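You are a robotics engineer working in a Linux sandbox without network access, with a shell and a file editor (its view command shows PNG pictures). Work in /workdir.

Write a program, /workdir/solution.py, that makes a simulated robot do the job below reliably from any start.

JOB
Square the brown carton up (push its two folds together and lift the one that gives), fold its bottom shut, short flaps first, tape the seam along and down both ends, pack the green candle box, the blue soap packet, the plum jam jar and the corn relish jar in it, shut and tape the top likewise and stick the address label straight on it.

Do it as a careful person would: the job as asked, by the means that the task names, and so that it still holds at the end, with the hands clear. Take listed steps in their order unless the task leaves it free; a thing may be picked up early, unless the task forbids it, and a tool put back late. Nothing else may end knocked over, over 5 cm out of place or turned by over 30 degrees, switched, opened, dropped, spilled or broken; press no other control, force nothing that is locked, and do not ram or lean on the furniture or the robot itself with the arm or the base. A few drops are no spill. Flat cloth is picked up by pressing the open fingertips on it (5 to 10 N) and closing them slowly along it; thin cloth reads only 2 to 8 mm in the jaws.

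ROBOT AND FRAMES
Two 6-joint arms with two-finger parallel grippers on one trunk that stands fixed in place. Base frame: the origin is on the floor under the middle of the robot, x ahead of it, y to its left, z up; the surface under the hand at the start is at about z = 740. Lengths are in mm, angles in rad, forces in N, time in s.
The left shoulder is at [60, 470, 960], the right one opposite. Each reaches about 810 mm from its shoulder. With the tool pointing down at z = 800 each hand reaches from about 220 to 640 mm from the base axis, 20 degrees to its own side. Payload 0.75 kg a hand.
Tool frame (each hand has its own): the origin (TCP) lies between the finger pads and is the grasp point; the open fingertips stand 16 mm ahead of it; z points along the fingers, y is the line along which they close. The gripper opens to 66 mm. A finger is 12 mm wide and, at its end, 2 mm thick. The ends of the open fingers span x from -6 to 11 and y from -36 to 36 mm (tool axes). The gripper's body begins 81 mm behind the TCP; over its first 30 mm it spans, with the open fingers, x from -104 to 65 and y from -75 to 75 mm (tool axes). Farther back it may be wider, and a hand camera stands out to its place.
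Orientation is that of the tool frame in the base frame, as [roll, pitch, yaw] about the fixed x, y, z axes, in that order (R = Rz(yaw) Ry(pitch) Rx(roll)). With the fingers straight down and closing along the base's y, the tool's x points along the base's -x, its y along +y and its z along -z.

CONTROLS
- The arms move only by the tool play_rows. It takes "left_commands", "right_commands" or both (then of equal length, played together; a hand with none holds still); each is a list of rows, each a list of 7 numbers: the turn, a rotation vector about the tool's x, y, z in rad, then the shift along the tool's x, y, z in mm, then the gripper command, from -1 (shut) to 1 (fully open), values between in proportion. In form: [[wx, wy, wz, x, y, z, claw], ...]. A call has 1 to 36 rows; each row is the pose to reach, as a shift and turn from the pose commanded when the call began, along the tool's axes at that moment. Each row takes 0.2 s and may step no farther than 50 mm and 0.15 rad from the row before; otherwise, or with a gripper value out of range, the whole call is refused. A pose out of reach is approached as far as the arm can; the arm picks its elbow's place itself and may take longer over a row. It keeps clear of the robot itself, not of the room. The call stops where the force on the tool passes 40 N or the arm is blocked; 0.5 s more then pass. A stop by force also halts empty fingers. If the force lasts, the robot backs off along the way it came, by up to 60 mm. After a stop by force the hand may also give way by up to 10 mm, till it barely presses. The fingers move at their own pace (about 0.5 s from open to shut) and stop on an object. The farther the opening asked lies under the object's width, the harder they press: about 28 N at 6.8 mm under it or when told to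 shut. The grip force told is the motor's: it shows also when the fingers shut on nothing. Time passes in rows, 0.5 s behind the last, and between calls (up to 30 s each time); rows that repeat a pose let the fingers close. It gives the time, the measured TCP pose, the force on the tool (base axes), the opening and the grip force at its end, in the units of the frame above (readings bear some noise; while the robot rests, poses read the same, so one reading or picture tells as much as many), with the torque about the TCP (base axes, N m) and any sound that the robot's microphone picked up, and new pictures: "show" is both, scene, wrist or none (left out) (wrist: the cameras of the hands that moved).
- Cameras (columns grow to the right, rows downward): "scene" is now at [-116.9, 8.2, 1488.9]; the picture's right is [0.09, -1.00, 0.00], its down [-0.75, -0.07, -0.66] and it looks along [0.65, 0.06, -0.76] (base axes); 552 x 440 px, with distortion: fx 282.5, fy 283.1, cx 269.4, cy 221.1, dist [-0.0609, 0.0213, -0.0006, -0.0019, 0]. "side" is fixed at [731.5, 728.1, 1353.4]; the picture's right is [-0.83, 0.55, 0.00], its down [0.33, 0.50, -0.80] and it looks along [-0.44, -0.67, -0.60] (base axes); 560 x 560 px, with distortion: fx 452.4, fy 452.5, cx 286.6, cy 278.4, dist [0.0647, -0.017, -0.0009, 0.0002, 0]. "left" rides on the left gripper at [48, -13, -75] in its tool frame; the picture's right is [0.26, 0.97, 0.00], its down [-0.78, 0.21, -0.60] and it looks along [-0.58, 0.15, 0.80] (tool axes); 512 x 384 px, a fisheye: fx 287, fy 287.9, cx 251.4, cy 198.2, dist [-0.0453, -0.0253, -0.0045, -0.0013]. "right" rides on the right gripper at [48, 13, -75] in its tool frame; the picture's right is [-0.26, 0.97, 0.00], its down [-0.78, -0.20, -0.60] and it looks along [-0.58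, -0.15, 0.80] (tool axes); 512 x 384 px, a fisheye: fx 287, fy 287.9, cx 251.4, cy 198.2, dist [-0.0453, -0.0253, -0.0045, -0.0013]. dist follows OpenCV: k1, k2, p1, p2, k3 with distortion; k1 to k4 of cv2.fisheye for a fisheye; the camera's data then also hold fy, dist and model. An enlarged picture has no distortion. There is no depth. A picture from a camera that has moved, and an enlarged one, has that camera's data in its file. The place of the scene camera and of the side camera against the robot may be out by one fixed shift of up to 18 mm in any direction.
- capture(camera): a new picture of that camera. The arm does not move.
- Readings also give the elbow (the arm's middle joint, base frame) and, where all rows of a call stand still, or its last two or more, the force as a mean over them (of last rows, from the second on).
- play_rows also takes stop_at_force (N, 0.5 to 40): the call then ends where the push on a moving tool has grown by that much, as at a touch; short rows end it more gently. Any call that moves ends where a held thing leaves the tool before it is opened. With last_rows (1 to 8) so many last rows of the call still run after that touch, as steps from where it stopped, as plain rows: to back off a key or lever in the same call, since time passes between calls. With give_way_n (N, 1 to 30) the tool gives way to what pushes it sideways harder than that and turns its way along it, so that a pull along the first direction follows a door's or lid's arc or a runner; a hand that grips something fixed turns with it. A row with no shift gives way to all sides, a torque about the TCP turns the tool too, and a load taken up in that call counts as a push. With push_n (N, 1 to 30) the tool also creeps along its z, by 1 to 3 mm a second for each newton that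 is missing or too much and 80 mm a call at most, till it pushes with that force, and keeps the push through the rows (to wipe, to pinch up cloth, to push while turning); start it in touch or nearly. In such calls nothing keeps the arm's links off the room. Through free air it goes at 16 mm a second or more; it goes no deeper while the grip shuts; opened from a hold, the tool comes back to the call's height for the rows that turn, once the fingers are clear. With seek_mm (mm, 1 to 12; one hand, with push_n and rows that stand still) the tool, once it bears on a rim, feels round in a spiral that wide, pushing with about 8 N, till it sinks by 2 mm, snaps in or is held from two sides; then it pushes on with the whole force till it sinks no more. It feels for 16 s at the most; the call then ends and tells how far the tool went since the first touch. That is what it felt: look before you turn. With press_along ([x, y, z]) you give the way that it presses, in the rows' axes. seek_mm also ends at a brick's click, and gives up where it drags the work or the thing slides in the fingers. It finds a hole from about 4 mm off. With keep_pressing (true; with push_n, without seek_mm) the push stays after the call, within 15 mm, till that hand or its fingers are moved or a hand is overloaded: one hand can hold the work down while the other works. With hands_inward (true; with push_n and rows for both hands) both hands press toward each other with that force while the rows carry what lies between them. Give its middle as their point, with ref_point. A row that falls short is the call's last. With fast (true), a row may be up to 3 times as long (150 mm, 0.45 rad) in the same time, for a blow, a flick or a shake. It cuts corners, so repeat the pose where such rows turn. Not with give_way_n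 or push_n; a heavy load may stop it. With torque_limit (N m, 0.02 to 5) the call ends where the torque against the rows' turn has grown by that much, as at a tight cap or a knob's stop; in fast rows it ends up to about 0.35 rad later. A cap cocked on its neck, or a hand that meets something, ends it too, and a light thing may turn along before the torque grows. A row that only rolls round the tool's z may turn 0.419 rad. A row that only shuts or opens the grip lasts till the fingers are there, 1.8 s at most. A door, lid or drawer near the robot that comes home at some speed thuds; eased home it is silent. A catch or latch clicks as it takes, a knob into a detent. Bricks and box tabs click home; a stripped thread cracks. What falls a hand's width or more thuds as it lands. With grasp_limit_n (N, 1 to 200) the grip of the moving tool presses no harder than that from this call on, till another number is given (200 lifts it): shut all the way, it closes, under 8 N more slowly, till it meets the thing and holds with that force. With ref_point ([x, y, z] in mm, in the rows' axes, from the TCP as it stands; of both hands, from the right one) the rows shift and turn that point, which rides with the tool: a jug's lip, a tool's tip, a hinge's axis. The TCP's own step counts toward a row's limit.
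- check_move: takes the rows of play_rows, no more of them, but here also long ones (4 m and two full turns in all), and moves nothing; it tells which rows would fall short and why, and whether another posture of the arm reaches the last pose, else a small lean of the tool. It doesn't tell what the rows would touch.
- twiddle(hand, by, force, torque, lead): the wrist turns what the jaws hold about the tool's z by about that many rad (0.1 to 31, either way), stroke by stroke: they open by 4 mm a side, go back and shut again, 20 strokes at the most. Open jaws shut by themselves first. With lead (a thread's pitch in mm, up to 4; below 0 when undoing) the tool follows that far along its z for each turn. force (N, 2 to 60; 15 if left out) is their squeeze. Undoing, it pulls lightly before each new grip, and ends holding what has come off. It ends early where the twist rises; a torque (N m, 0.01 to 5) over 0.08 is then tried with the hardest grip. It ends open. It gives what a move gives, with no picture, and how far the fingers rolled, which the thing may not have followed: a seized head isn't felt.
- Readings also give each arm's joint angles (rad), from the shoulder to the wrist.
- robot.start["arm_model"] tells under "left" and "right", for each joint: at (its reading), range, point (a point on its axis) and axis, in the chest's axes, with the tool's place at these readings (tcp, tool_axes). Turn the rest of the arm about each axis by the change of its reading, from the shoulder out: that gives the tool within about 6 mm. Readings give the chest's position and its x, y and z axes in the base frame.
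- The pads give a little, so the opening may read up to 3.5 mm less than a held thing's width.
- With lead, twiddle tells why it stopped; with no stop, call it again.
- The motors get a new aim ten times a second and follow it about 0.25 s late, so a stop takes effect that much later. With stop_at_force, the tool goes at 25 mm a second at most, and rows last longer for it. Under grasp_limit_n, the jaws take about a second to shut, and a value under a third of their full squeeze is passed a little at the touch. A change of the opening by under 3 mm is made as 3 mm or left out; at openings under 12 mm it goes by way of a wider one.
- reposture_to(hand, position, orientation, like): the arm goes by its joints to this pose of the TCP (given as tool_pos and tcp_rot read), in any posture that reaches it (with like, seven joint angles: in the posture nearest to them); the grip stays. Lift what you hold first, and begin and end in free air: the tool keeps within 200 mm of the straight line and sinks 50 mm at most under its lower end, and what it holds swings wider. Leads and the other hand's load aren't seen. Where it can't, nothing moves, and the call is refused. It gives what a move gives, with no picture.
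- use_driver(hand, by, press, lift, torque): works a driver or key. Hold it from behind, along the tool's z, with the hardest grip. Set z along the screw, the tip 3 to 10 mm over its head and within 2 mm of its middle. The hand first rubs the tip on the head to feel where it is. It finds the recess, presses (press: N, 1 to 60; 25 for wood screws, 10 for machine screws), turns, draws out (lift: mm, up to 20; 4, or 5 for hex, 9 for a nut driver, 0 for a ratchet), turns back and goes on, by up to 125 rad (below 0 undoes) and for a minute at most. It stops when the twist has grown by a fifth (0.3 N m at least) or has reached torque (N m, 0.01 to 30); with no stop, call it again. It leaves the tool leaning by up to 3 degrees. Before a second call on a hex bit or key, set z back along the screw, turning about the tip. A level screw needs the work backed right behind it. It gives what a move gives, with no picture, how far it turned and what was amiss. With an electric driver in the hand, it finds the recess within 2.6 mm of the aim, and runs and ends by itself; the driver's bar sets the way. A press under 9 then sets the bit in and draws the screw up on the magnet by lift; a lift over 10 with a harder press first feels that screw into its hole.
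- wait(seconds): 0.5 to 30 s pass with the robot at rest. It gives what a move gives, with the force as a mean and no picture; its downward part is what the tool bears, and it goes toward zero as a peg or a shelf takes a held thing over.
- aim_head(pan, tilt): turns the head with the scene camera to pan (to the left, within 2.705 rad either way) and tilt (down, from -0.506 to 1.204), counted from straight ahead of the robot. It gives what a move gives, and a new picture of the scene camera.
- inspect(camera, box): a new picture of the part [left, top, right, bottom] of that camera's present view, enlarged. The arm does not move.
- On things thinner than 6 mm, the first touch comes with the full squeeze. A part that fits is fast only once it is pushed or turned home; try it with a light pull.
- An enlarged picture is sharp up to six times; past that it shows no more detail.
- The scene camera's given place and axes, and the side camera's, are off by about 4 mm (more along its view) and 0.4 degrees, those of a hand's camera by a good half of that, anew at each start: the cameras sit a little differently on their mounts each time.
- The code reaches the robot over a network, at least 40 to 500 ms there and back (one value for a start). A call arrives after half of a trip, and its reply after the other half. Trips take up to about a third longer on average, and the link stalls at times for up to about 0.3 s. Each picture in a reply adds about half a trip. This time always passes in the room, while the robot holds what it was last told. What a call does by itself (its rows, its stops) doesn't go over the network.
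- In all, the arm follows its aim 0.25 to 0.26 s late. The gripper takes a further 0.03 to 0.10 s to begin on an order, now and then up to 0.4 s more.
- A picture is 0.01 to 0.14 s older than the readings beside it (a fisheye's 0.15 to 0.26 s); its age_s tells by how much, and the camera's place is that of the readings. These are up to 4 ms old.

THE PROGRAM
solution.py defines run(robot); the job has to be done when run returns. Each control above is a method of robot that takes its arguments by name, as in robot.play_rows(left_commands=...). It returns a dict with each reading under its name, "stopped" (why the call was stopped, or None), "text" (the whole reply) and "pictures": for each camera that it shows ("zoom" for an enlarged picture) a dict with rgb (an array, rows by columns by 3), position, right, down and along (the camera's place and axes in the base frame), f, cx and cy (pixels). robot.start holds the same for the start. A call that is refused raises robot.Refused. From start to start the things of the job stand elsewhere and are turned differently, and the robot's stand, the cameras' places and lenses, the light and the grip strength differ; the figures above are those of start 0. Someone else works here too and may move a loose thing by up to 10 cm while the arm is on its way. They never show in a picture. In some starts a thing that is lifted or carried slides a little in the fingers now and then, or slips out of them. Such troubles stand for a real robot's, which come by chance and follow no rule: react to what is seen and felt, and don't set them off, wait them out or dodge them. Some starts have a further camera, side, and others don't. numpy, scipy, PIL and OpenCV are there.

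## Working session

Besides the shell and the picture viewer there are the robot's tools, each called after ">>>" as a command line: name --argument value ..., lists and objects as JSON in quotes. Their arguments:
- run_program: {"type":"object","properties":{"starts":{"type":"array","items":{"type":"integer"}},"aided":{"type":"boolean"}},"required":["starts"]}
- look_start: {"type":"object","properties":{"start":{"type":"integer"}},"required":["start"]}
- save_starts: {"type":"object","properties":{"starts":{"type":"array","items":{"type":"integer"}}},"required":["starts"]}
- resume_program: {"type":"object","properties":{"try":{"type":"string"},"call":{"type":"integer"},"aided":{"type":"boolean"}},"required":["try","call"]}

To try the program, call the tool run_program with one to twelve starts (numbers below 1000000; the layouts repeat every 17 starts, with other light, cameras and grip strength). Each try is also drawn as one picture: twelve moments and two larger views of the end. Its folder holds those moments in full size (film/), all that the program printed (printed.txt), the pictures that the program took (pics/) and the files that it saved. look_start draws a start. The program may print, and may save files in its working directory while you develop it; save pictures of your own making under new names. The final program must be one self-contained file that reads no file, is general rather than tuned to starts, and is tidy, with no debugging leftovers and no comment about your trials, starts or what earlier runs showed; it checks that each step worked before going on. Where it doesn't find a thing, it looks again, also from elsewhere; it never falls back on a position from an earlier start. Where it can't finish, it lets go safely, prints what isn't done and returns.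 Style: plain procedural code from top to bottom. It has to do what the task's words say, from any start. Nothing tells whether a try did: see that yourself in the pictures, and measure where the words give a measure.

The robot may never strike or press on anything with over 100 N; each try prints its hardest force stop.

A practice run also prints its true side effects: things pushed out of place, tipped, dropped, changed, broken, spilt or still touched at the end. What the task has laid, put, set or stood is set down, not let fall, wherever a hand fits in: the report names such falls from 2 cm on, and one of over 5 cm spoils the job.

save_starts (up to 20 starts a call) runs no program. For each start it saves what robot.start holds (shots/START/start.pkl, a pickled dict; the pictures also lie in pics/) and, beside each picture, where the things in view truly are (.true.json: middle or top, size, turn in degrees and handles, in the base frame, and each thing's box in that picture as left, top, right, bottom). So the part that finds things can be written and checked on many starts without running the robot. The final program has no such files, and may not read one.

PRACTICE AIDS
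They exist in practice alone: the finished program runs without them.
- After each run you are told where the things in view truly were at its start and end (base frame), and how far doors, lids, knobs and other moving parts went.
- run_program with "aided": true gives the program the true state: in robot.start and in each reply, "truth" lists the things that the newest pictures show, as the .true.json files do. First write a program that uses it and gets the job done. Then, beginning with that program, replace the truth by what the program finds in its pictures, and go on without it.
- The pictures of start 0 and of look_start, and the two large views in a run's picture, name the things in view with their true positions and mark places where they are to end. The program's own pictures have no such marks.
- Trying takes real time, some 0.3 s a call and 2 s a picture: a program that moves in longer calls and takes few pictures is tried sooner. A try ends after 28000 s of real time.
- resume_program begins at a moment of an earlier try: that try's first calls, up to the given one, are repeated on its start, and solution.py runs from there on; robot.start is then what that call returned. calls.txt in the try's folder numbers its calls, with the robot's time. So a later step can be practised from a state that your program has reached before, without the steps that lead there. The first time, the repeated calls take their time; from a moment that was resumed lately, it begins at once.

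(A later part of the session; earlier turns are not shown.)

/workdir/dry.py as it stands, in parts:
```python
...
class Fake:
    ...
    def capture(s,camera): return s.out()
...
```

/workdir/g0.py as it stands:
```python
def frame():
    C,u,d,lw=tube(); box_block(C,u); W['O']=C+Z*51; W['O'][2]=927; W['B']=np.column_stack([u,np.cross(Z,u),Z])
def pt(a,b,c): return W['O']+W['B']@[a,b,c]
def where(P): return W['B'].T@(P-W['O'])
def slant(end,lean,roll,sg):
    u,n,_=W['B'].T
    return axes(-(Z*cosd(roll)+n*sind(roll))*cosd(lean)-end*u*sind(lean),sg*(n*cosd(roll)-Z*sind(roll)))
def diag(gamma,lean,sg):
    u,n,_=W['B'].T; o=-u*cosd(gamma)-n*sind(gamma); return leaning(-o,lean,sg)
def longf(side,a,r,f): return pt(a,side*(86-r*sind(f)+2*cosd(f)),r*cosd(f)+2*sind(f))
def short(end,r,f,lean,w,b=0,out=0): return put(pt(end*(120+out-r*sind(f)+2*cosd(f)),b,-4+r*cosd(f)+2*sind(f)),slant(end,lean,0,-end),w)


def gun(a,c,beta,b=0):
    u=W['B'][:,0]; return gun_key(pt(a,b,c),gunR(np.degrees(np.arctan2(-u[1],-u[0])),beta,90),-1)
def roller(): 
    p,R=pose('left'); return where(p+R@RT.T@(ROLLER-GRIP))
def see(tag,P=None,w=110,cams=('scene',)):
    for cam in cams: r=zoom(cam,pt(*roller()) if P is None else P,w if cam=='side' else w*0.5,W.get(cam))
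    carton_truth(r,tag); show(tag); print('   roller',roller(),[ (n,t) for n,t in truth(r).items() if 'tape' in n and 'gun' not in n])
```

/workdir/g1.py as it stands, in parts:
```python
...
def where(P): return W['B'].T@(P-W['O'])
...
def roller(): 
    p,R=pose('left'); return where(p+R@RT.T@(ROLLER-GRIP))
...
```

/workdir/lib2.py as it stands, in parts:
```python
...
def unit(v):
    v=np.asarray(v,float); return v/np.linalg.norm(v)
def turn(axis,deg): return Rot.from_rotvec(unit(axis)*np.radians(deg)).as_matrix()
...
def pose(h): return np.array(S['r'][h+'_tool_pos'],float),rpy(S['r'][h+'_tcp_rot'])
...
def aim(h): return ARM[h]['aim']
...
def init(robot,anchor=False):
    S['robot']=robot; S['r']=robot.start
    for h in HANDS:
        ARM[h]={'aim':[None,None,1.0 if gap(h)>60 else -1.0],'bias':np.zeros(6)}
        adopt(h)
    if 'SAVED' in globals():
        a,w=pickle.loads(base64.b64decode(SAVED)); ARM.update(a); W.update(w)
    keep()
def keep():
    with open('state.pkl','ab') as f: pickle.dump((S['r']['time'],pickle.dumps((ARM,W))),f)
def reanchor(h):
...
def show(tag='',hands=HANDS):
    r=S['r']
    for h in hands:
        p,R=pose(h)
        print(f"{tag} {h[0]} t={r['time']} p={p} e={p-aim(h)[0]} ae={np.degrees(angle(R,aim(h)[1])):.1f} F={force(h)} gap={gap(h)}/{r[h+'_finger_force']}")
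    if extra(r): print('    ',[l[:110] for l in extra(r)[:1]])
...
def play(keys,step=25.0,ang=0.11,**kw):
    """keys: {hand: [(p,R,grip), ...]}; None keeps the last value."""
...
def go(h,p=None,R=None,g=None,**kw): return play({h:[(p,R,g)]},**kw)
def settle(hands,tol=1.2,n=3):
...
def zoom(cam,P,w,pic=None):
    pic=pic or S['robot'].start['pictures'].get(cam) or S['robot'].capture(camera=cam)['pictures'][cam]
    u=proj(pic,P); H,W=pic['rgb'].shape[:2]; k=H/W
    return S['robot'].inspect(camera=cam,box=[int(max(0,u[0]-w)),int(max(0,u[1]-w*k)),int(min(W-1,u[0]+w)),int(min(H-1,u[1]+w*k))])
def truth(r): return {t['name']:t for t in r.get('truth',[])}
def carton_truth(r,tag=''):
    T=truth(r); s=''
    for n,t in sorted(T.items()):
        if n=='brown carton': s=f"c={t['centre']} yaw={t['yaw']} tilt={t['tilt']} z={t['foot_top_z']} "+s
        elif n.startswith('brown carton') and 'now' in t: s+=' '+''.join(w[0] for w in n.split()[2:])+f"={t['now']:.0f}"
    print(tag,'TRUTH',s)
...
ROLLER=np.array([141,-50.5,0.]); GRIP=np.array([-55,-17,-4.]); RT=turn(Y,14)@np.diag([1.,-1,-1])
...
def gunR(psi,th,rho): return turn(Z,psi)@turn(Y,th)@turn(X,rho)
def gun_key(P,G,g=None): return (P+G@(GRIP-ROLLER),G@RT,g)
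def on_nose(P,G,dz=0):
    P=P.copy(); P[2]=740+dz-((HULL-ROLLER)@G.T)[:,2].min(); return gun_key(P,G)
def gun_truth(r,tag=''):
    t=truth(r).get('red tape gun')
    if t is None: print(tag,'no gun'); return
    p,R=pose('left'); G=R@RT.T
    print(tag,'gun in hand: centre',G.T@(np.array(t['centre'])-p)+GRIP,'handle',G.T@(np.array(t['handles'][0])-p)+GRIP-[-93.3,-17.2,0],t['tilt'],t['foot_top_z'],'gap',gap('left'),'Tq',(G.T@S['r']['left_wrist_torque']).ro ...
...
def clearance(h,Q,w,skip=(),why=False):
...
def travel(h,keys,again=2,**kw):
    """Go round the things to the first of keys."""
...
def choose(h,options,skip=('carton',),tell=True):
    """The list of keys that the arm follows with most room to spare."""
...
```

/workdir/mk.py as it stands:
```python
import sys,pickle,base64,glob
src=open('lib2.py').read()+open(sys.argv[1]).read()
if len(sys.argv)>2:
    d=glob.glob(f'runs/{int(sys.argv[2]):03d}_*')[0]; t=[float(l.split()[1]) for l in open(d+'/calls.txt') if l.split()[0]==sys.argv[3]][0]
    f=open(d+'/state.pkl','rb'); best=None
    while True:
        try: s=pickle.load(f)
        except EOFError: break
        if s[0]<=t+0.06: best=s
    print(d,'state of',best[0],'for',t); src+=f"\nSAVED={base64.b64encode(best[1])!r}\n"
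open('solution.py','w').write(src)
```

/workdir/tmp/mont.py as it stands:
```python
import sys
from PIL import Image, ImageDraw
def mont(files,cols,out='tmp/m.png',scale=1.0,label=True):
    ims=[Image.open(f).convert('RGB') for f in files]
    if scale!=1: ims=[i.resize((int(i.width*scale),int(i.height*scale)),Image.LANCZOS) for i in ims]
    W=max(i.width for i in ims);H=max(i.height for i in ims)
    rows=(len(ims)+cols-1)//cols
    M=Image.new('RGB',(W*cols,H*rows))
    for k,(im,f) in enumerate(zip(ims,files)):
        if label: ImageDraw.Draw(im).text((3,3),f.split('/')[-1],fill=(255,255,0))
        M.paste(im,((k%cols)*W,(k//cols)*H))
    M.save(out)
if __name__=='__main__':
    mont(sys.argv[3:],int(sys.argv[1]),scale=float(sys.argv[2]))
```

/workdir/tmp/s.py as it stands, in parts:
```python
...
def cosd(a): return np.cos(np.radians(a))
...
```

View /workdir/runs/053_start3/film.png

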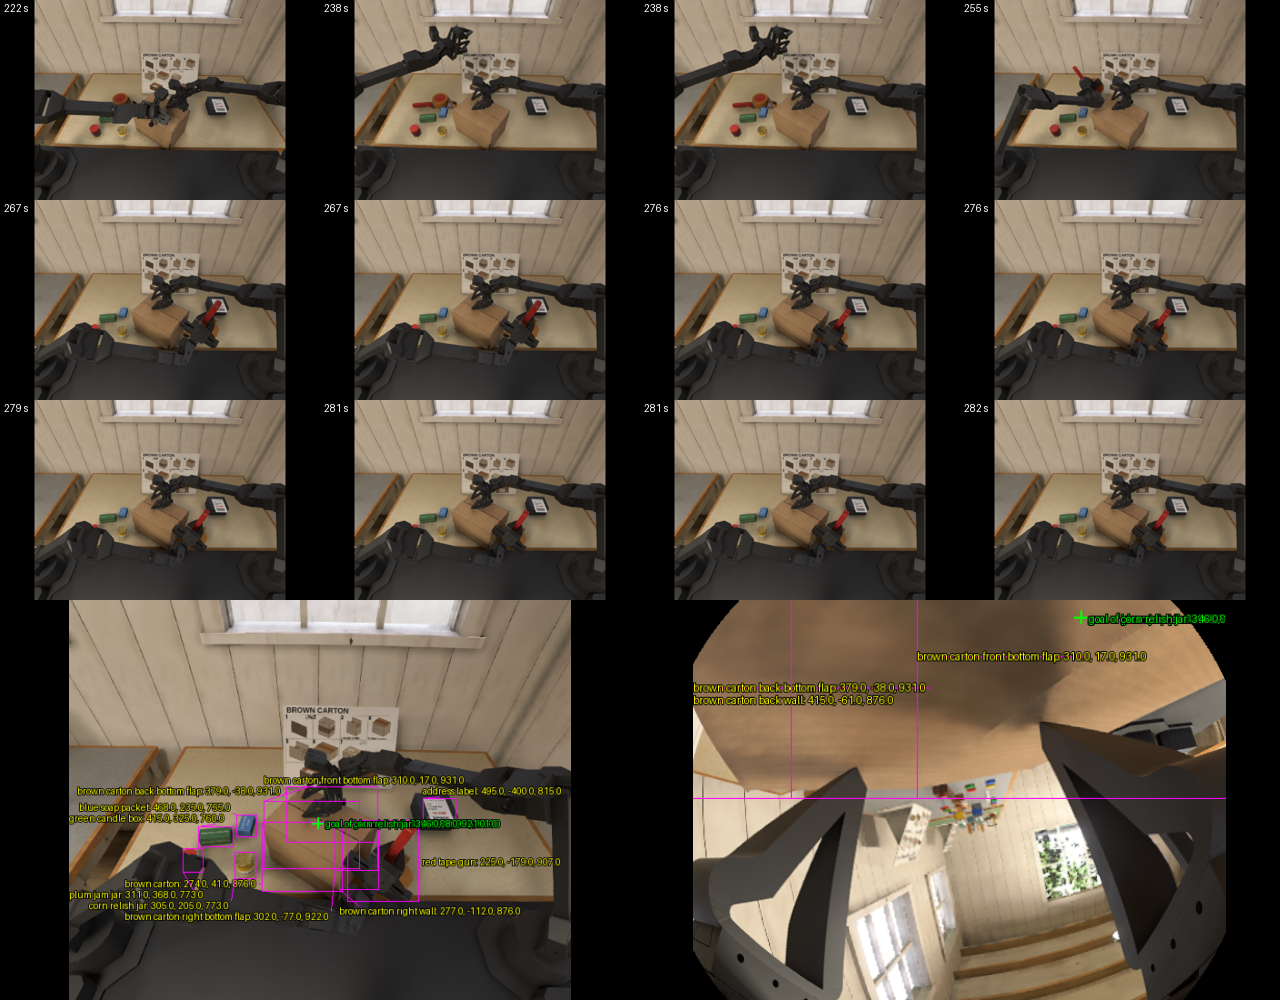

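```bash
cd /workdir && cat > g2.py <<'EOF'
exec_g0=None
EOF
cat g0.py > g2.py; cat >> g2.py <<'EOF'

def run(robot):
    init(robot); frame(); O=W['O'].copy(); u=W['B'][:,0]; yaw=np.degrees(np.arctan2(u[0],u[1])); print('yaw',yaw,O)
    p,R,_=aim('right'); D=np.array([375,5,927.]); p=p-Z*3
    go('right',p,step=5)
    play({'right':[(O+(D-O)*t+turn(Z,-(56-yaw)*t)@(p-O),turn(Z,-(56-yaw)*t)@R) for t in np.linspace(0,1,6)[1:]]},step=8,ang=0.05)
    frame(); u=W['B'][:,0]; print('yaw',np.degrees(np.arctan2(u[0],u[1])),W['O']); show('turned')
    c=np.array([550,306,769.]); psi=-82
    G=gunR(psi,0,0); N=c+G@ROLLER; H,R,_=gun_key(N,G); h='left'
    keys=[(H+Z*80,R,0.6),(H+Z*40,R,0.6),(H,R,0.6)]+[on_nose(N,gunR(psi+dp,th,rho),-1)[:2]+(-1,) for th,rho,dp in [(10,0,0),(25,10,0),(40,30,-8),(55,50,-22),(70,70,-38),(80,90,-50)]]
    keys+=[gun_key(N+Z*60,gunR(psi-50,80,90),-1),gun_key(N+Z*190,gunR(psi-55,82,90),-1),gun(40,45,85,150),gun(-120,45,92,100),gun(-165,20,92,30),gun(-165,-50,92)]
    rest=[gun(-136,-50,92),gun(-136,14,92),gun(0,14,60),gun(136,14,45),gun(136,-60,35),gun(140,-60,70)]
    choose(h,[keys+rest],skip=('red','table')); print(ARM[h]['next'][::8].round(2).tolist())
    Q=ARM[h]['next']; print([clearance(h,[q],22,('red','table'),True) for q in Q[::4]])
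    travel(h,keys); play({h:keys[1:2]}); settle([h])
    go(h,H,step=15); play({h:[(None,None,-1),(None,),(None,)]})
    play({h:keys[3:9]},step=15,ang=0.08); play({h:keys[9:]},step=25,ang=0.08); settle([h])
    gun_truth(zoom('side',pt(-165,0,0),110)); see('start')
EOF
python3 mk.py g2.py 52 114 && python3 dry.py 3 | cut -c1-900
```

```text
runs/052_start3 state of 231.6 for 231.7
 TRUTH c=[278.0, 37.0, 876.0] yaw=-124.0 tilt=90 z=[826.0, 927.0]  bbf=90 btf=-0 bw=92 fbf=90 ftf=1 lbf=91 ltf=-0 lw=88 rbf=92 rtf=-0 rw=88
yaw 33.99999999999999 [346.5 -13.3 927. ]
 TRUTH c=[278.0, 37.0, 876.0] yaw=-124.0 tilt=90 z=[826.0, 927.0]  bbf=90 btf=-0 bw=92 fbf=90 ftf=1 lbf=91 ltf=-0 lw=88 rbf=92 rtf=-0 rw=88
yaw 33.99999999999999 [346.5 -13.3 927. ]
turned l t=3.5 p=[ 228.6   46.2 1042.5] e=[-0. -0.  0.] ae=0.0 F=[0.  0.3 0.1] gap=65.9/0.0
turned r t=3.5 p=[426.4  24.1 934.1] e=[ 4.1 -1.1  1.4] ae=0.8 F=[-0.7  0.5 -1. ] gap=66.0/0.1
     ['']
left option 0 margin 0.09 clear 8 q4 0.76
[[0.33, 0.64, 1.37, 2.91, -1.25, -1.02], [0.48, 0.77, 1.27, 2.59, -1.4, -0.79], [0.72, 0.69, 1.46, 1.88, -1.32, -0.56], [0.76, 0.61, 1.85, 0.95, -1.17, -0.14], [0.54, 0.56, 2.03, -0.15, -1.26, 0.26], [0.58, 0.08, 1.99, -0.26, -0.76, 0.37], [1.4, -0.17, 2.24, 0.92, -1.08, -0.71], [1.66, 0.39, 1.5, 1.15, -1.19, -1.14], [1.51, 0.71, 1.21, 1.06, -1.07, -1.04], [1.3, 0.32, 1.74, 0.92, -1.05, -0.46], [0.82, 0.09, 2.12, 0.49, -0.9, 0.33], [0.69, 0.28, 2.22, 0.29, -1.13, 0.6]]
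[{}, {}, {}, {}, {'carton': 24}, {'carton': 8}, {'carton': 21}, {}, {}, {}, {}, {}, {}, {}, {}, {}, {'arm': 6}, {'arm': 6}, {}, {'arm': 16}, {}, {}, {}, {'carton': 15}]
 gun in hand: centre [ 267.9 -589.9    9.9] handle [ 363.2 -630.5   85. ] 0 [740.0, 798.0] gap 0.0 Tq [0.03, -0.02, 0.0]
start TRUTH c=[278.0, 37.0, 876.0] yaw=-124.0 tilt=90 z=[826.0, 927.0]  bbf=90 btf=-0 bw=92 fbf=90 ftf=1 lbf=91 ltf=-0 lw=88 rbf=92 rtf=-0 rw=88
start l t=36.2 p=[ 235.  -185.8 1071.7] e=[ 0. -0. -0.] ae=0.0 F=[0.  0.3 0.1] gap=0.0/0.0
start r t=36.2 p=[426.4  24.1 934.1] e=[ 4.1 -1.1  1.4] ae=0.8 F=[-0.7  0.5 -1. ] gap=66.0/0.1
     ['']
   roller [-165.    0.  -50.] []
DRY done 15 calls 36.4 s
```

```bash
cd /workdir && sed -e "s/    c=np.array(\[550,306,769.\])/    u=heading(56); W['O']=D; W['B']=np.column_stack([u,np.cross(Z,u),Z]); box_block(D-Z*94,u,(244,174,186)); c=np.array([550,306,769.])/" solution.py > tmp/s.py && python3 dry.py 3 tmp/s.py | cut -c1-900 | sed -n 8,11p
```

```text
left option 0 margin 0.09 clear -1 q4 0.74
[[0.33, 0.64, 1.37, 2.91, -1.25, -1.02], [0.48, 0.77, 1.27, 2.59, -1.4, -0.79], [0.72, 0.69, 1.46, 1.88, -1.32, -0.56], [0.76, 0.61, 1.85, 0.95, -1.17, -0.14], [0.54, 0.56, 2.03, -0.15, -1.26, 0.26], [0.55, 0.07, 1.99, -0.37, -0.78, 0.47], [1.1, -0.28, 2.35, 0.2, -0.76, -0.13], [1.51, 0.25, 1.81, 0.67, -0.9, -0.64], [1.36, 0.27, 1.8, 0.52, -0.84, -0.43], [0.85, 0.2, 1.92, 0.0, -0.76, 0.54], [0.44, 0.43, 1.7, -0.5, -0.81, 1.27], [0.54, 0.44, 1.84, -0.39, -0.98, 0.76]]
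[{}, {}, {}, {}, {}, {'carton': 10}, {'carton': 19}, {'carton': 3}, {'carton': 22}, {}, {}, {}, {}, {}, {}, {}, {}, {}, {'arm': 4}, {}, {}, {}, {}]
 gun in hand: centre [ 265.6 -524.8  151.7] handle [ 359.8 -533.1  243.1] 0 [740.0, 798.0] gap 0.0 Tq [0.03, -0.02, 0.01]
```

```bash
cd /workdir && python3 - <<'EOF'
s=open('g2.py').read()
s=s.replace("on_nose(N,gunR(psi+dp,th,rho),-1)[:2]+(-1,) for th,rho,dp in [(10,0,0),(25,10,0),(40,30,-8),(55,50,-22),(70,70,-38),(80,90,-50)]]","on_nose(N+(H-N)*0.7*(1-cosd(th)),gunR(psi+dp,th,rho),-1)[:2]+(-1,) for th,rho,dp in [(10,0,0),(25,10,0),(40,30,-5),(55,50,-14),(70,70,-25),(80,90,-35)]]; N=N+(H-N)*0.58; N[2]=769")
s=s.replace("gunR(psi-50,80,90)","gunR(psi-35,80,90)").replace("gunR(psi-55,82,90)","gunR(psi-45,82,90)").replace("gun(40,45,85,150),gun(-120,45,92,100)","gun(40,45,85,170),gun(-120,45,92,120)")
open('g2.py','w').write(s)
EOF
python3 mk.py g2.py 52 114; sed -e "s/    c=np.array(\[550,306,769.\])/    u=heading(56); W['O']=D; W['B']=np.column_stack([u,np.cross(Z,u),Z]); box_block(D-Z*94,u,(244,174,186)); c=np.array([550,306,769.])/" solution.py > tmp/s.py && python3 dry.py 3 tmp/s.py | cut -c1-900 | sed -n 8,11p
```

```text
runs/052_start3 state of 231.6 for 231.7
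left option 0 margin 0.09 clear 36 q4 0.72
[[0.33, 0.64, 1.37, 2.91, -1.25, -1.02], [0.46, 0.75, 1.3, 2.58, -1.39, -0.79], [0.68, 0.62, 1.64, 1.73, -1.29, -0.45], [0.59, 0.54, 2.12, 0.61, -1.32, 0.04], [0.36, 0.22, 2.24, -0.11, -1.14, 0.24], [0.48, -0.21, 2.31, -0.38, -0.82, 0.45], [1.22, -0.3, 2.37, 0.35, -0.78, -0.28], [1.51, 0.25, 1.81, 0.67, -0.9, -0.64], [1.36, 0.27, 1.8, 0.52, -0.84, -0.43], [0.85, 0.2, 1.92, 0.0, -0.76, 0.54], [0.44, 0.43, 1.7, -0.5, -0.81, 1.27], [0.54, 0.44, 1.84, -0.39, -0.98, 0.76]]
[{}, {}, {}, {}, {}, {}, {}, {}, {}, {}, {}, {}, {}, {}, {}, {}, {}, {}, {'arm': 4}, {}, {}, {}, {}]
 gun in hand: centre [ 265.6 -524.8  151.7] handle [ 359.8 -533.1  243.1] 0 [740.0, 798.0] gap 0.0 Tq [0.03, -0.02, 0.01]
```

>>> resume_program --try "052_start3" --call 114 --aided true

```text
start 3: the program ran to its end; ended at 273 s after 20 calls; force stops 0; side effects: farm carton back bottom is still touched; farm carton front bottom is still touched; farm tape gun is still touched; picture: runs/054_start3/film.png
truly, at the start (base frame, mm): brown carton middle [415.0, 5.0, 742.0], turned -90.0 degrees; green candle box middle [415.0, 325.0, 760.0], turned 98.0 degrees; brown carton inside top [370.0, 5.0, 828.0], turned -90.0 degrees; blue soap packet middle [410.0, 198.0, 755.0], turned -4.0 degrees; plum jam jar middle [311.0, 368.0, 773.0], turned 159.0 degrees; corn relish jar middle [305.0, 205.0, 773.0], turned -90.0 degrees; address label middle [495.0, -400.0, 815.0], turned -90.0 degrees; red tape gun middle [550.0, 306.0, 769.0], turned -82.0 degrees; brown carton front bottom flap middle [321.0, 5.0, 742.0], turned to 0.0 degrees (shut 90.0, open 0.0); brown carton left bottom flap middle [325.0, 40.0, 749.0], turned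 to 0.0 degrees (shut 90.0, open 0.0); brown carton back bottom flap middle [321.0, -165.0, 752.0], turned to 0.0 degrees (shut 90.0, open 0.0); brown carton left wall middle [415.0, 40.0, 749.0], turned to 2.0 degrees (shut 90.0, open 0.0); brown carton back wall middle [415.0, -165.0, 752.0], turned to 178.0 degrees (shut 90.0, open 0.0); brown carton left top flap middle [505.0, 40.0, 749.0], turned to 0.0 degrees (shut 90.0, open 0.0); brown carton front top flap middle [509.0, 5.0, 742.0], turned to 0.0 degrees (shut 90.0, open 0.0); brown carton back top flap middle [509.0, -165.0, 752.0], turned to 0.0 degrees (shut 90.0, open 0.0)
truly, at the end (base frame, mm): brown carton middle [287.0, 33.0, 876.0], turned -124.0 degrees; green candle box middle [411.0, 328.0, 760.0], turned 96.0 degrees; brown carton inside top [358.0, -16.0, 921.0], turned -124.0 degrees; blue soap packet middle [457.0, 271.0, 755.0], turned 52.0 degrees; plum jam jar middle [311.0, 368.0, 773.0], turned 159.0 degrees; corn relish jar middle [305.0, 205.0, 773.0], turned -90.0 degrees; address label middle [495.0, -400.0, 815.0], turned -90.0 degrees; brown carton left bottom flap middle [400.0, 47.0, 922.0], turned to 91.4 degrees (shut 90.0, open 0.0); brown carton back bottom flap middle [392.0, -46.0, 936.0], turned to 78.1 degrees (shut 90.0, open 0.0); red tape gun middle [227.0, -206.0, 1003.0], turned 22.0 degrees; brown carton left wall middle [425.0, 82.0, 876.0], turned to 87.7 degrees (shut 90.0, open 0.0); brown carton front bottom flap middle [322.0, 9.0, 931.0], turned to 85.3 degrees (shut 90.0, open 0.0); brown carton back wall middle [426.0, -70.0, 876.0], turned to 92.3 degrees (shut 90.0, open 0.0); brown carton right bottom flap middle [314.0, -85.0, 922.0], turned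 to 91.7 degrees (shut 90.0, open 0.0); brown carton left top flap middle [425.0, 82.0, 786.0], turned to -0.0 degrees (shut 90.0, open 0.0); brown carton back top flap middle [423.0, -68.0, 783.0], turned to 5.7 degrees (shut 90.0, open 0.0)
truly, parts that move: brown carton front bottom flap turns from 90 (shut) to 0 (open) degrees: 0 at the start, 0 to 90.3 on the way, 85.3 at the end; brown carton left bottom flap turns from 90 (shut) to 0 (open) degrees: 0 at the start, 0 to 91.4 on the way, 91.4 at the end; brown carton back bottom flap turns from 90 (shut) to 0 (open) degrees: 0 at the start, 0 to 90.3 on the way, 78.1 at the end; brown carton left wall turns from 90 (shut) to 0 (open) degrees: 2 at the start, 2 to 87.7 on the way, 87.7 at the end; brown carton back wall turns from 90 (shut) to 0 (open) degrees: 178 at the start, 92.3 to 178 on the way, 92.3 at the end; brown carton left top flap turns from 90 (shut) to 0 (open) degrees: 0 at the start, 0 to 0 on the way, -0 at the end; brown carton front top flap turns from 90 (shut) to 0 (open) degrees: 0 at the start, 0 to 0 on the way, 0 at the end; brown carton back top flap turns from 90 (shut) to 0 (open) degrees: 0 at the start, -0.2 to 5.7 on the way, 5.7 at the end
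 TRUTH c=[278.0, 37.0, 876.0] yaw=-124.0 tilt=90 z=[826.0, 927.0]  bbf=90 btf=-0 bw=92 fbf=90 lbf=91 ltf=-0 lw=88 rbf=92 rw=88
yaw 33.99999999999999 [346.5 -13.3 927. ]
 TRUTH c=[287.0, 33.0, 876.0] yaw=-124.0 tilt=90 z=[826.0, 927.0]  bbf=78 btf=6 bw=92 fbf=85 lbf=91 ltf=-0 lw=88 rbf=92 rw=88
yaw 33.99999999999999 [355.5 -17.3 927. ]
turned l t=235.7 p=[ 229.6   48.7 1041.2] e=[ 1.   2.5 -1.3] ae=0.3 F=[ 1.5 -5.5  0.3] gap=44.1/0.0
turned r t=235.7 p=[420.1  29.4 951.3] e=[-2.1  4.2 18.6] ae=1.9 F=[0.6 1.5 5.9] gap=65.5/0.0
left option 0 margin 0.09 clear 15 q4 0.77
[[0.33, 0.64, 1.37, 2.91, -1.25, -1.02], [0.46, 0.75, 1.3, 2.58, -1.39, -0.79], [0.68, 0.62, 1.64, 1.73, -1.29, -0.45], [0.59, 0.54, 2.12, 0.61, -1.32, 0.04], [0.36, 0.22, 2.24, -0.11, -1.14, 0.24], [0.63, -0.21, 2.31, 0.05, -0.77, 0.08], [1.54, -0.17, 2.24, 1.04, -1.2, -0.8], [1.65, 0.45, 1.44, 1.15, -1.17, -1.14], [1.49, 0.73, 1.18, 1.05, -1.05, -1.04], [1.28, 0.34, 1.71, 0.91, -1.03, -0.46], [0.81, 0.12, 2.09, 0.48, -0.89, 0.34], [0.68, 0.3, 2.18, 0.28, -1.12, 0.6]]
[{}, {}, {}, {}, {}, {}, {}, {}, {}, {}, {}, {}, {}, {}, {}, {'arm': 19}, {'arm': -4}, {'arm': -2}, {}, {'arm': 12}, {}, {}, {}, {'carton': 15}]
 gun in hand: centre [2.7 7.3 1.1] handle [ 2.5 11.5  8.2] 94 [843.0, 1163.0] gap 21.8 Tq [0.1, -0.08, -0.09]
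start TRUTH c=[287.0, 33.0, 876.0] yaw=-124.0 tilt=90 z=[826.0, 927.0]  bbf=78 btf=6 bw=92 fbf=85 lbf=91 ltf=-0 lw=88 rbf=92
start l t=271.9 p=[ 244.  -191.1 1061.6] e=[ -0.   -1.3 -10.1] ae=0.7 F=[ -0.3 -13.4  -7.4] gap=21.8/24.1
start r t=271.9 p=[420.3  29.3 951.4] e=[-1.9  4.1 18.7] ae=1.9 F=[-0.9  1.   3.9] gap=65.5/0.1
   roller [-164.6    0.9  -59.8] []
```

```bash
cd /workdir; python3 - <<'EOF'
s=open('g2.py').read()
a=s.index("    p,R,_=aim('right')"); b=s.index("    c=np.array([550")
s=s[:a]+"    go('right',aim('right')[0]-u*150,step=12); frame(); show('slid'); print(where(pose('right')[0]))\n"+s[b:]
a=s.index("gun(40,45,85,170)"); b=s.index("    choose(h")
s=s[:a]+"gun(60,45,80,170),gun(20,45,70,0),gun(20,25,70,0)]\n    rest=[gun(20,14,70),gun(136,14,45),gun(136,-60,35),gun(140,-60,70)]\n"+s[b:]
s=s.replace("gun_truth(zoom('side',pt(-165,0,0),110)); see('start')","""gun_truth(zoom('side',pt(20,0,30),110)); see('start')
    for c in (19,14,9,4,-1):
        go(h,*gun(20,c,70),step=5); show(f'c={c}',[h]); print(roller())
    see('pressed',cams=('side','scene'))
    for a in (45,80):
        go(h,*gun(a,-1,70),step=5); see(f'a={a}',cams=('side','scene'))""")
open('g3.py','w').write(s)
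EOF
python3 mk.py g3.py 52 114;  python3 dry.py 3 | cut -c1-700 | sed -n 4,12p
```

```text
runs/052_start3 state of 231.6 for 231.7
slid l t=3.3 p=[ 228.6   46.2 1042.5] e=[-0. -0.  0.] ae=0.0 F=[0.  0.3 0.1] gap=65.9/0.0
slid r t=3.3 p=[ 302.8 -101.   937.5] e=[3.9 0.3 1.8] ae=0.8 F=[-0.7  0.5 -1. ] gap=66.0/0.1
     ['']
[-97.1 -12.8  10.5]
left option 0 margin 0.09 clear 15 q4 0.77
[[0.33, 0.64, 1.37, 2.91, -1.25, -1.02], [0.46, 0.75, 1.3, 2.58, -1.39, -0.79], [0.68, 0.62, 1.64, 1.73, -1.29, -0.45], [0.59, 0.54, 2.12, 0.61, -1.32, 0.04], [0.36, 0.22, 2.24, -0.11, -1.14, 0.24], [0.63, -0.24, 2.33, 0.05, -0.77, 0.11], [1.42, -0.21, 2.28, 0.97, -1.12, -0.64], [1.1, 0.17, 1.96, 0.74, -0.97, -0.2], [0.64, 0.19, 2.21, 0.27, -1.0, 0.7], [0.84, 0.23, 2.17, 0.37, -1.1, 0.11]]
[{}, {}, {}, {}, {}, {}, {}, {}, {}, {}, {}, {}, {}, {}, {}, {}, {}, {}, {'carton': 15}]
 gun in hand: centre [ 190.3 -450.     9.9] handle [ 263.9 -487.1   85.1] 0 [740.0, 798.0] gap 0.0 Tq [0.02, -0.03, 0.0]
start TRUTH c=[278.0, 37.0, 876.0] yaw=-124.0 tilt=90 z=[826.0, 927.0]  bbf=90 btf=-0 bw=92 fbf=90 ftf=1 lbf=91 ltf=-0 lw=88 rbf=92 rtf=-0 rw=88
```

>>> resume_program --try "052_start3" --call 114 --aided true

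```text
start 3: the program ran to its end; ended at 280 s after 34 calls; force stops 0; side effects: farm carton back bottom is still touched; farm carton front bottom is still touched; farm tape gun is still touched; picture: runs/055_start3/film.png
truly, at the start (base frame, mm): brown carton middle [415.0, 5.0, 742.0], turned -90.0 degrees; green candle box middle [415.0, 325.0, 760.0], turned 98.0 degrees; brown carton inside top [370.0, 5.0, 828.0], turned -90.0 degrees; blue soap packet middle [410.0, 198.0, 755.0], turned -4.0 degrees; plum jam jar middle [311.0, 368.0, 773.0], turned 159.0 degrees; corn relish jar middle [305.0, 205.0, 773.0], turned -90.0 degrees; address label middle [495.0, -400.0, 815.0], turned -90.0 degrees; red tape gun middle [550.0, 306.0, 769.0], turned -82.0 degrees; brown carton front bottom flap middle [321.0, 5.0, 742.0], turned to 0.0 degrees (shut 90.0, open 0.0); brown carton left bottom flap middle [325.0, 40.0, 749.0], turned to 0.0 degrees (shut 90.0, open 0.0); brown carton back bottom flap middle [321.0, -165.0, 752.0], turned to 0.0 degrees (shut 90.0, open 0.0); brown carton left wall middle [415.0, 40.0, 749.0], turned to 2.0 degrees (shut 90.0, open 0.0); brown carton back wall middle [415.0, -165.0, 752.0], turned to 178.0 degrees (shut 90.0, open 0.0); brown carton left top flap middle [505.0, 40.0, 749.0], turned to 0.0 degrees (shut 90.0, open 0.0); brown carton front top flap middle [509.0, 5.0, 742.0], turned to 0.0 degrees (shut 90.0, open 0.0); brown carton back top flap middle [509.0, -165.0, 752.0], turned to 0.0 degrees (shut 90.0, open 0.0)
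truly, at the end (base frame, mm): brown carton middle [259.0, -7.0, 876.0], turned -133.0 degrees; green candle box middle [412.0, 327.0, 760.0], turned 96.0 degrees; brown carton inside top [323.0, -66.0, 921.0], turned -133.0 degrees; blue soap packet middle [458.0, 271.0, 755.0], turned 53.0 degrees; plum jam jar middle [311.0, 368.0, 773.0], turned 159.0 degrees; corn relish jar middle [305.0, 205.0, 773.0], turned -90.0 degrees; address label middle [495.0, -400.0, 815.0], turned -90.0 degrees; brown carton right bottom flap middle [269.0, -127.0, 922.0], turned to 91.7 degrees (shut 90.0, open 0.0); brown carton back bottom flap middle [351.0, -100.0, 927.0], turned to 90.2 degrees (shut 90.0, open 0.0); brown carton front bottom flap middle [291.0, -36.0, 927.0], turned to 90.3 degrees (shut 90.0, open 0.0); red tape gun middle [355.0, -8.0, 1091.0], turned -157.0 degrees; brown carton back wall middle [382.0, -129.0, 876.0], turned to 92.3 degrees (shut 90.0, open 0.0); brown carton right wall middle [238.0, -158.0, 876.0], turned to 87.7 degrees (shut 90.0, open 0.0); brown carton left bottom flap middle [373.0, -9.0, 922.0], turned to 91.4 degrees (shut 90.0, open 0.0); brown carton left wall middle [404.0, 21.0, 876.0], turned to 87.7 degrees (shut 90.0, open 0.0); brown carton right top flap middle [238.0, -157.0, 787.0], turned to -0.0 degrees (shut 90.0, open 0.0)
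truly, parts that move: brown carton front bottom flap turns from 90 (shut) to 0 (open) degrees: 0 at the start, 0 to 90.3 on the way, 90.3 at the end; brown carton left bottom flap turns from 90 (shut) to 0 (open) degrees: 0 at the start, 0 to 91.4 on the way, 91.4 at the end; brown carton back bottom flap turns from 90 (shut) to 0 (open) degrees: 0 at the start, 0 to 90.3 on the way, 90.2 at the end; brown carton left wall turns from 90 (shut) to 0 (open) degrees: 2 at the start, 2 to 87.7 on the way, 87.7 at the end; brown carton back wall turns from 90 (shut) to 0 (open) degrees: 178 at the start, 92.3 to 178 on the way, 92.3 at the end; brown carton left top flap turns from 90 (shut) to 0 (open) degrees: 0 at the start, 0 to 0 on the way, -0 at the end; brown carton front top flap turns from 90 (shut) to 0 (open) degrees: 0 at the start, 0 to 0 on the way, 0 at the end; brown carton back top flap turns from 90 (shut) to 0 (open) degrees: 0 at the start, -0.2 to 5.1 on the way, 4.8 at the end
0.79], [0.68, 0.62, 1.64, 1.73, -1.29, -0.45], [0.59, 0.54, 2.12, 0.61, -1.32, 0.04], [0.36, 0.22, 2.24, -0.11, -1.14, 0.24], [0.6, -0.2, 2.3, -0.06, -0.77, 0.21], [1.46, -0.23, 2.3, 0.88, -1.03, -0.59], [1.21, 0.27, 1.79, 0.7, -0.89, -0.26], [0.74, 0.24, 2.02, 0.22, -0.87, 0.67], [0.87, 0.33, 2.03, 0.26, -1.04, 0.27]]
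[{}, {}, {}, {}, {}, {}, {}, {}, {}, {}, {}, {}, {}, {}, {}, {}, {}, {}, {'carton': 25}]
 gun in hand: centre [3.6 7.3 9.2] handle [ 3.4 13.3 -7.1] 82 [934.0, 1269.0] gap 21.8 Tq [0.61, -0.66, 0.15]
start TRUTH c=[261.0, -8.0, 876.0] yaw=-133.0 tilt=90 z=[826.0, 927.0]  bbf=90 btf=4 bw=92 fbf=90 lbf=91 lw=88 rbf=92 rw=88
start l t=269.4 p=[ 356.   -26.7 1147.7] e=[-0.6 -0.2  0.1] ae=0.3 F=[-4.5 10.2  3.1] gap=21.8/24.2
start r t=269.4 p=[ 309.4 -104.3  945.8] e=[10.5 -3.  10.1] ae=2.5 F=[ 5.7 -5.6  2.6] gap=65.9/0.1
   roller [19.1  0.1 25.1] []
c=19 l t=271.3 p=[ 356.5  -26.3 1146. ] e=[-0.1  0.2  4.4] ae=0.7 F=[-4.9 10.   3.5] gap=21.8/24.2
[18.4 -1.5 23.7]
c=14 l t=272.1 p=[ 356.7  -25.9 1143.2] e=[0.1 0.6 6.6] ae=1.5 F=[-4.4  9.3  5.8] gap=21.8/23.8
[16.5 -2.5 21.3]
c=9 l t=273.0 p=[ 356.7  -25.6 1138.4] e=[0.1 0.9 6.8] ae=1.8 F=[-4.9 10.8  6.1] gap=21.8/23.8
[15.8 -2.8 16.7]
c=4 l t=273.8 p=[ 356.5  -25.6 1135.7] e=[-0.1  0.9  9.1] ae=1.9 F=[-3.9 10.3  7.5] gap=21.8/24.0
[15.9 -3.5 13.9]
c=-1 l t=274.6 p=[ 355.6  -25.3 1136. ] e=[-1.   1.2 14.4] ae=2.2 F=[-3.1  2.7 10.9] gap=21.8/24.3
[16.5 -4.9 14.1]
pressed TRUTH c=[261.0, -9.0, 876.0] yaw=-133.0 tilt=90 z=[826.0, 927.0]  bbf=90 btf=5 bw=92 fbf=90 lbf=91 lw=88 rbf=92 rw=88
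pressed l t=274.6 p=[ 355.6  -25.3 1136. ] e=[-1.   1.2 14.4] ae=2.2 F=[-3.1  2.7 10.9] gap=21.8/24.3
pressed r t=274.6 p=[ 309.7 -105.2  945.7] e=[10.8 -3.9 10. ] ae=2.6 F=[ 4.4 -3.4  5.3] gap=65.5/0.0
   roller [16.5 -4.9 14.1] []
a=45 TRUTH c=[259.0, -7.0, 876.0] yaw=-133.0 tilt=90 z=[826.0, 927.0]  bbf=90 bw=92 fbf=90 lbf=91 lw=88 rbf=92 rtf=-0 rw=88
a=45 l t=276.9 p=[ 369.7   -9.4 1136.7] e=[-4.  -1.2 15.1] ae=2.2 F=[ 0.6 -6.1  5.8] gap=21.8/23.7
a=45 r t=276.9 p=[ 304.  -100.4  945.9] e=[ 5.1  0.9 10.2] ae=1.8 F=[0.8 1.1 7. ] gap=65.9/0.1
   roller [39.  -4.2 14.5] []
a=80 TRUTH c=[259.0, -7.0, 876.0] yaw=-133.0 tilt=90 z=[826.0, 927.0]  bbf=90 bw=92 fbf=90 lbf=91 lw=88 rbf=92 rtf=-0 rw=88
a=80 l t=279.6 p=[ 392.7   16.2 1136.8] e=[-4.8 -1.2 15.2] ae=2.3 F=[ 1.1 -4.9  6. ] gap=21.8/24.3
a=80 r t=279.6 p=[ 304.  -100.4  945.9] e=[ 5.1  0.9 10.2] ae=1.8 F=[1.5 1.5 6. ] gap=65.9/0.2
   roller [73.1 -3.8 14.7] []
```

```bash
cd /workdir && ls runs/055_start3/pics | grep zoom.png | tail -9; python3 tmp/mont.py 2 1.2 $(ls runs/055_start3/pics/*zoom.png | tail -6 | sed -n '1,2p;5,6p')
```

```text
162_zoom.png
177_zoom.png
179_zoom.png
185_zoom.png
187_zoom.png
189_zoom.png
191_zoom.png
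193_zoom.png
195_zoom.png
```

View /workdir/tmp/m.png

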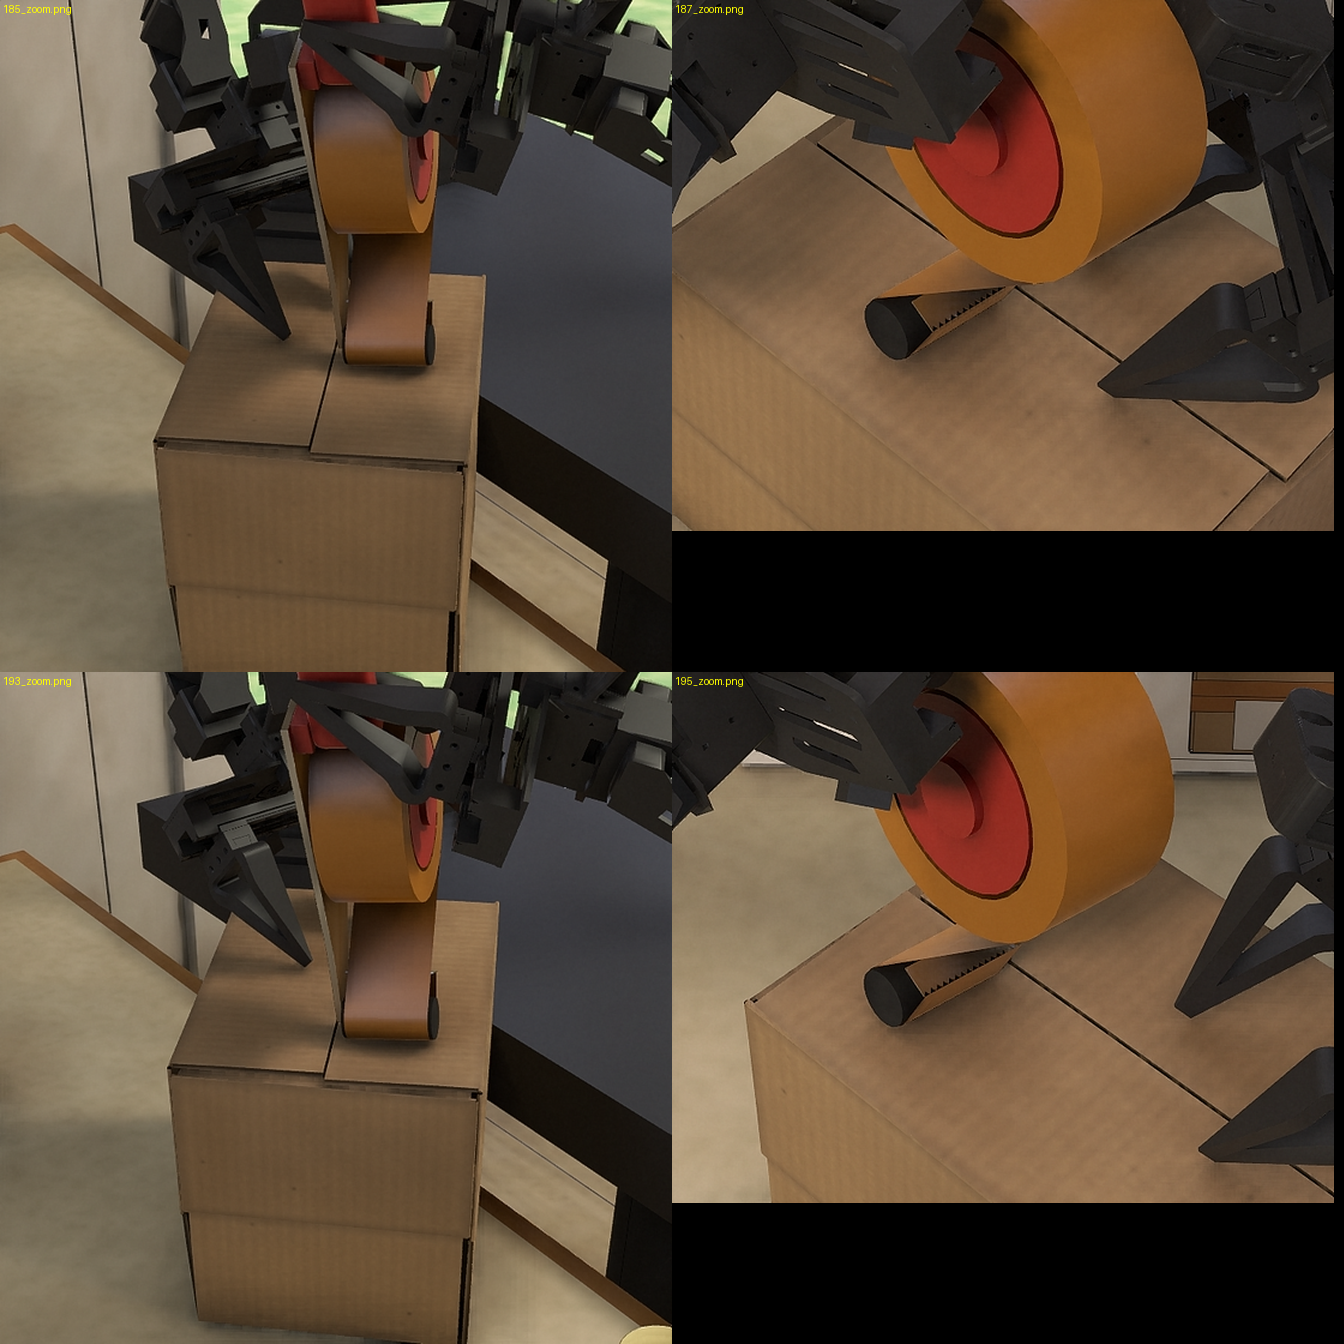

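```bash
cd /workdir && tail -22 runs/055_start3/calls.txt | cut -c1-100; sed -i 's/^def gun(a,c,beta,b=0):/def gun(a,c,beta,b=0,rho=90):/; s/,beta,90),-1)$/,beta,rho),-1)/' g0.py; grep -n "def gun" -A2 g0.py; python3 tmp/mont.py 2 1.2 runs/055_start3/pics/177_zoom.png runs/055_start3/pics/179_zoom.png
```

```text
127 268.5 s play_rows
128 269.4 s play_rows
129 269.5 s capture
130 269.7 s inspect
131 269.9 s capture
132 270.1 s inspect
133 271.3 s play_rows
134 272.1 s play_rows
135 273.0 s play_rows
136 273.8 s play_rows
137 274.6 s play_rows
138 274.8 s inspect
139 275.0 s capture
140 275.2 s inspect
141 276.9 s play_rows
142 277.1 s inspect
143 277.3 s capture
144 277.5 s inspect
145 279.6 s play_rows
146 279.7 s inspect
147 279.9 s capture
148 280.1 s inspect
14:def gun(a,c,beta,b=0,rho=90):
15-    u=W['B'][:,0]; return gun_key(pt(a,b,c),gunR(np.degrees(np.arctan2(-u[1],-u[0])),beta,rho),-1)
16-def roller(): 
```

View /workdir/tmp/m.png

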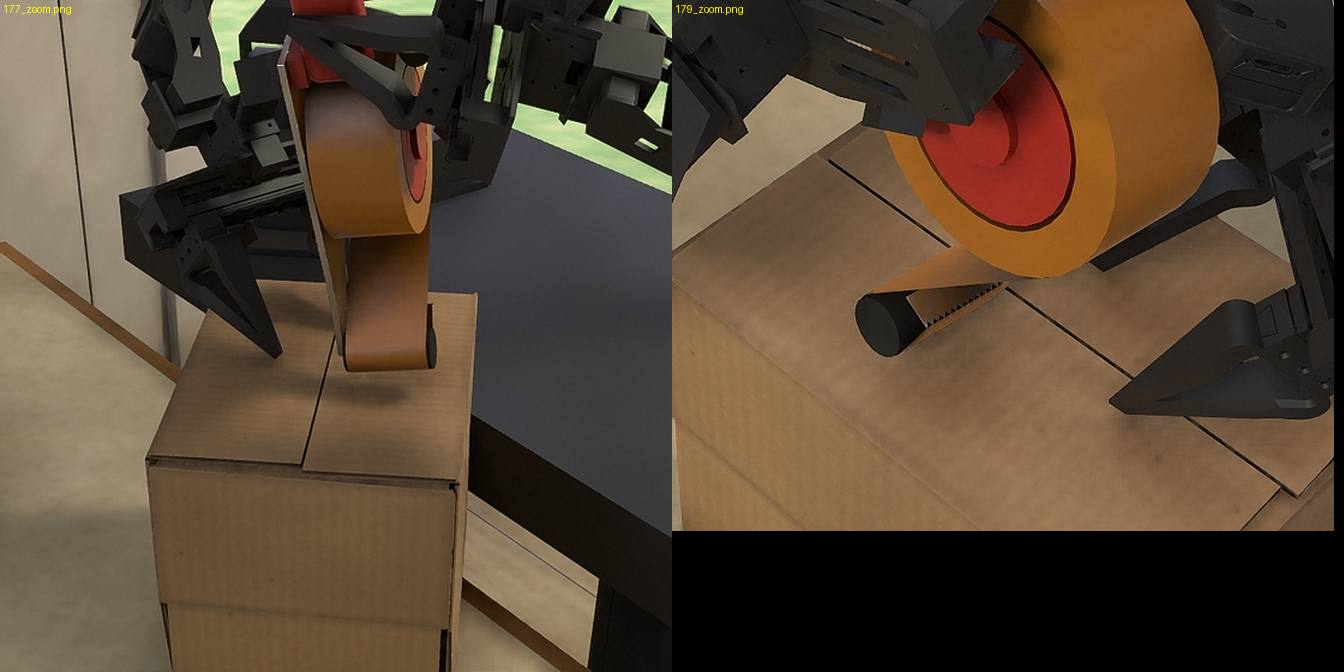

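```bash
cd /workdir && python3 - <<'EOF'
s=open('g0.py').read()
a=s.index("def gun(a,c"); 
s=s[:a]+'''def gun(a,c,beta,b=0):
    u=W['B'][:,0]; A,d=W.get('hold',(np.eye(3),np.zeros(3))); G=gunR(np.degrees(np.arctan2(-u[1],-u[0])),beta,90)@A.T
    return (pt(a,b,c)+G@(GRIP-A@ROLLER-d),G@RT,-1)
def roller(): 
    p,R=pose('left'); A,d=W.get('hold',(np.eye(3),np.zeros(3))); return where(p+R@RT.T@(A@ROLLER+d-GRIP))
def measure(r):
    t=truth(r).get('red tape gun')
    if t is None: print('no gun'); return
    p,R=pose('left'); G=R@RT.T; d=G.T@(np.array(t['centre'])-p)+GRIP; v=unit(G.T@(np.array(t['handles'][0])-t['centre'])); v0=unit([-93.3,-17.2,0])
    w=np.cross(v0,v); W['hold']=(Rot.from_rotvec(w).as_matrix(),d); keep(); print('   hold',np.degrees(w),d,'tilt',t['tilt'],'roller',roller())
def see(tag,P=None,w=110,cams=('scene',)):
    for cam in cams:
        r=zoom(cam,pt(*roller()) if P is None else P,w if cam=='side' else w*0.5,W.get(cam))
        if cam==cams[0]: carton_truth(r,tag); measure(r)
    show(tag)
'''
open('g0.py','w').write(s)
open('g4.py','w').write(s+'''
def run(robot):
    init(robot); h='left'; W['side']=robot.capture(camera='side')['pictures']['side']; W['scene']=robot.capture(camera='scene')['pictures']['scene']
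    see('start',cams=('side',)); go(h,*gun(0,30,70),step=10); settle([h]); see('level',cams=('side',)); go(h,*gun(0,25,70),step=10); settle([h])
    for c in (10,0,-10):
        go(h,*gun(0,c,70),step=5); show(f'c={c}',[h]); print(roller())
    go(h,*gun(30,-10,70),step=5); see('70',cams=('side','scene'))
    go(h,*gun(60,-10,50),step=5); see('50',cams=('side','scene'))
    go(h,*gun(90,-10,35),step=5); see('35',cams=('side','scene'))
    del W['side'],W['scene']
''')
EOF
sed -i "s/pickle.dumps((ARM,W))/pickle.dumps((ARM,{k:v for k,v in W.items() if k not in ('side','scene')}))/" lib2.py
python3 mk.py g4.py 55 132;  python3 dry.py 3 | cut -c1-200 | tail -5
```

```text
runs/055_start3 state of 269.4 for 270.1
start TRUTH c=[256.0, -4.0, 876.0] yaw=-133.0 tilt=90 z=[826.0, 927.0]  bbf=88 btf=0 bw=92 fbf=89 ftf=1 lbf=91 ltf=-0 lw=88 rbf=92 rtf=-0 rw=88
   hold [-9.1 49.5 23.6] [ 172.5 -499.    81.3] tilt 0 roller [ 400.8  -28.  -256. ]
start l t=0.0 p=[ 356.6  -26.5 1147.6] e=[ 0. -0. -0.] ae=0.0 F=[0.  0.3 0.1] gap=65.9/0.0
start r t=0.0 p=[ 298.9 -101.3  935.7] e=[-0. -0. -0.] ae=0.0 F=[-0.7  0.5 -1. ] gap=65.9/0.1Traceback (most recent call last):
  File "/workdir/dry.py", line 50, in <module>
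    try: M['run'](R)
         ~~~~~~~~^^^
  File "solution.py", line 356, in run
    see('start',cams=('side',)); go(h,*gun(0,30,70),step=10); settle([h]); see('level',cams=('side',)); go(h,*gun(0,25,70),step=10); settle([h])
                                 ~~^^^^^^^^^^^^^^^^^^^^^^^^^
  File "solution.py", line 132, in go
    def go(h,p=None,R=None,g=None,**kw): return play({h:[(p,R,g)]},**kw)
                                                ~~~~^^^^^^^^^^^^^^^^^^^^
  File "solution.py", line 102, in play
    if q is None or np.abs(q-a['q']).max()>0.7: raise Trouble(f'{h} hand cannot reach {p} z={R[:,2].round(2).tolist()} from {a["q"].round(2).tolist()} {None if q is None else q.round(2).tolist()}')
                                                ^^^^^^^^^^^^^^^^^^^^^^^^^^^^^^^^^^^^^^^^^^^^^^^^^^^^^^^^^^^^^^^^^^^^^^^^^^^^^^^^^^^^^^^^^^^^^^^^^^^^^^^^^^^^^^^^^^^^^^^^^^^^^^^^^^^^^^^^^^^^^^^^^^^^^
<run_path>.Trouble: left hand cannot reach [ 198.6 -240.7 1180.8] z=[0.63, -0.77, -0.12] from [1.54, 0.84, 0.45, 2.06, -0.77, -1.94] None
```

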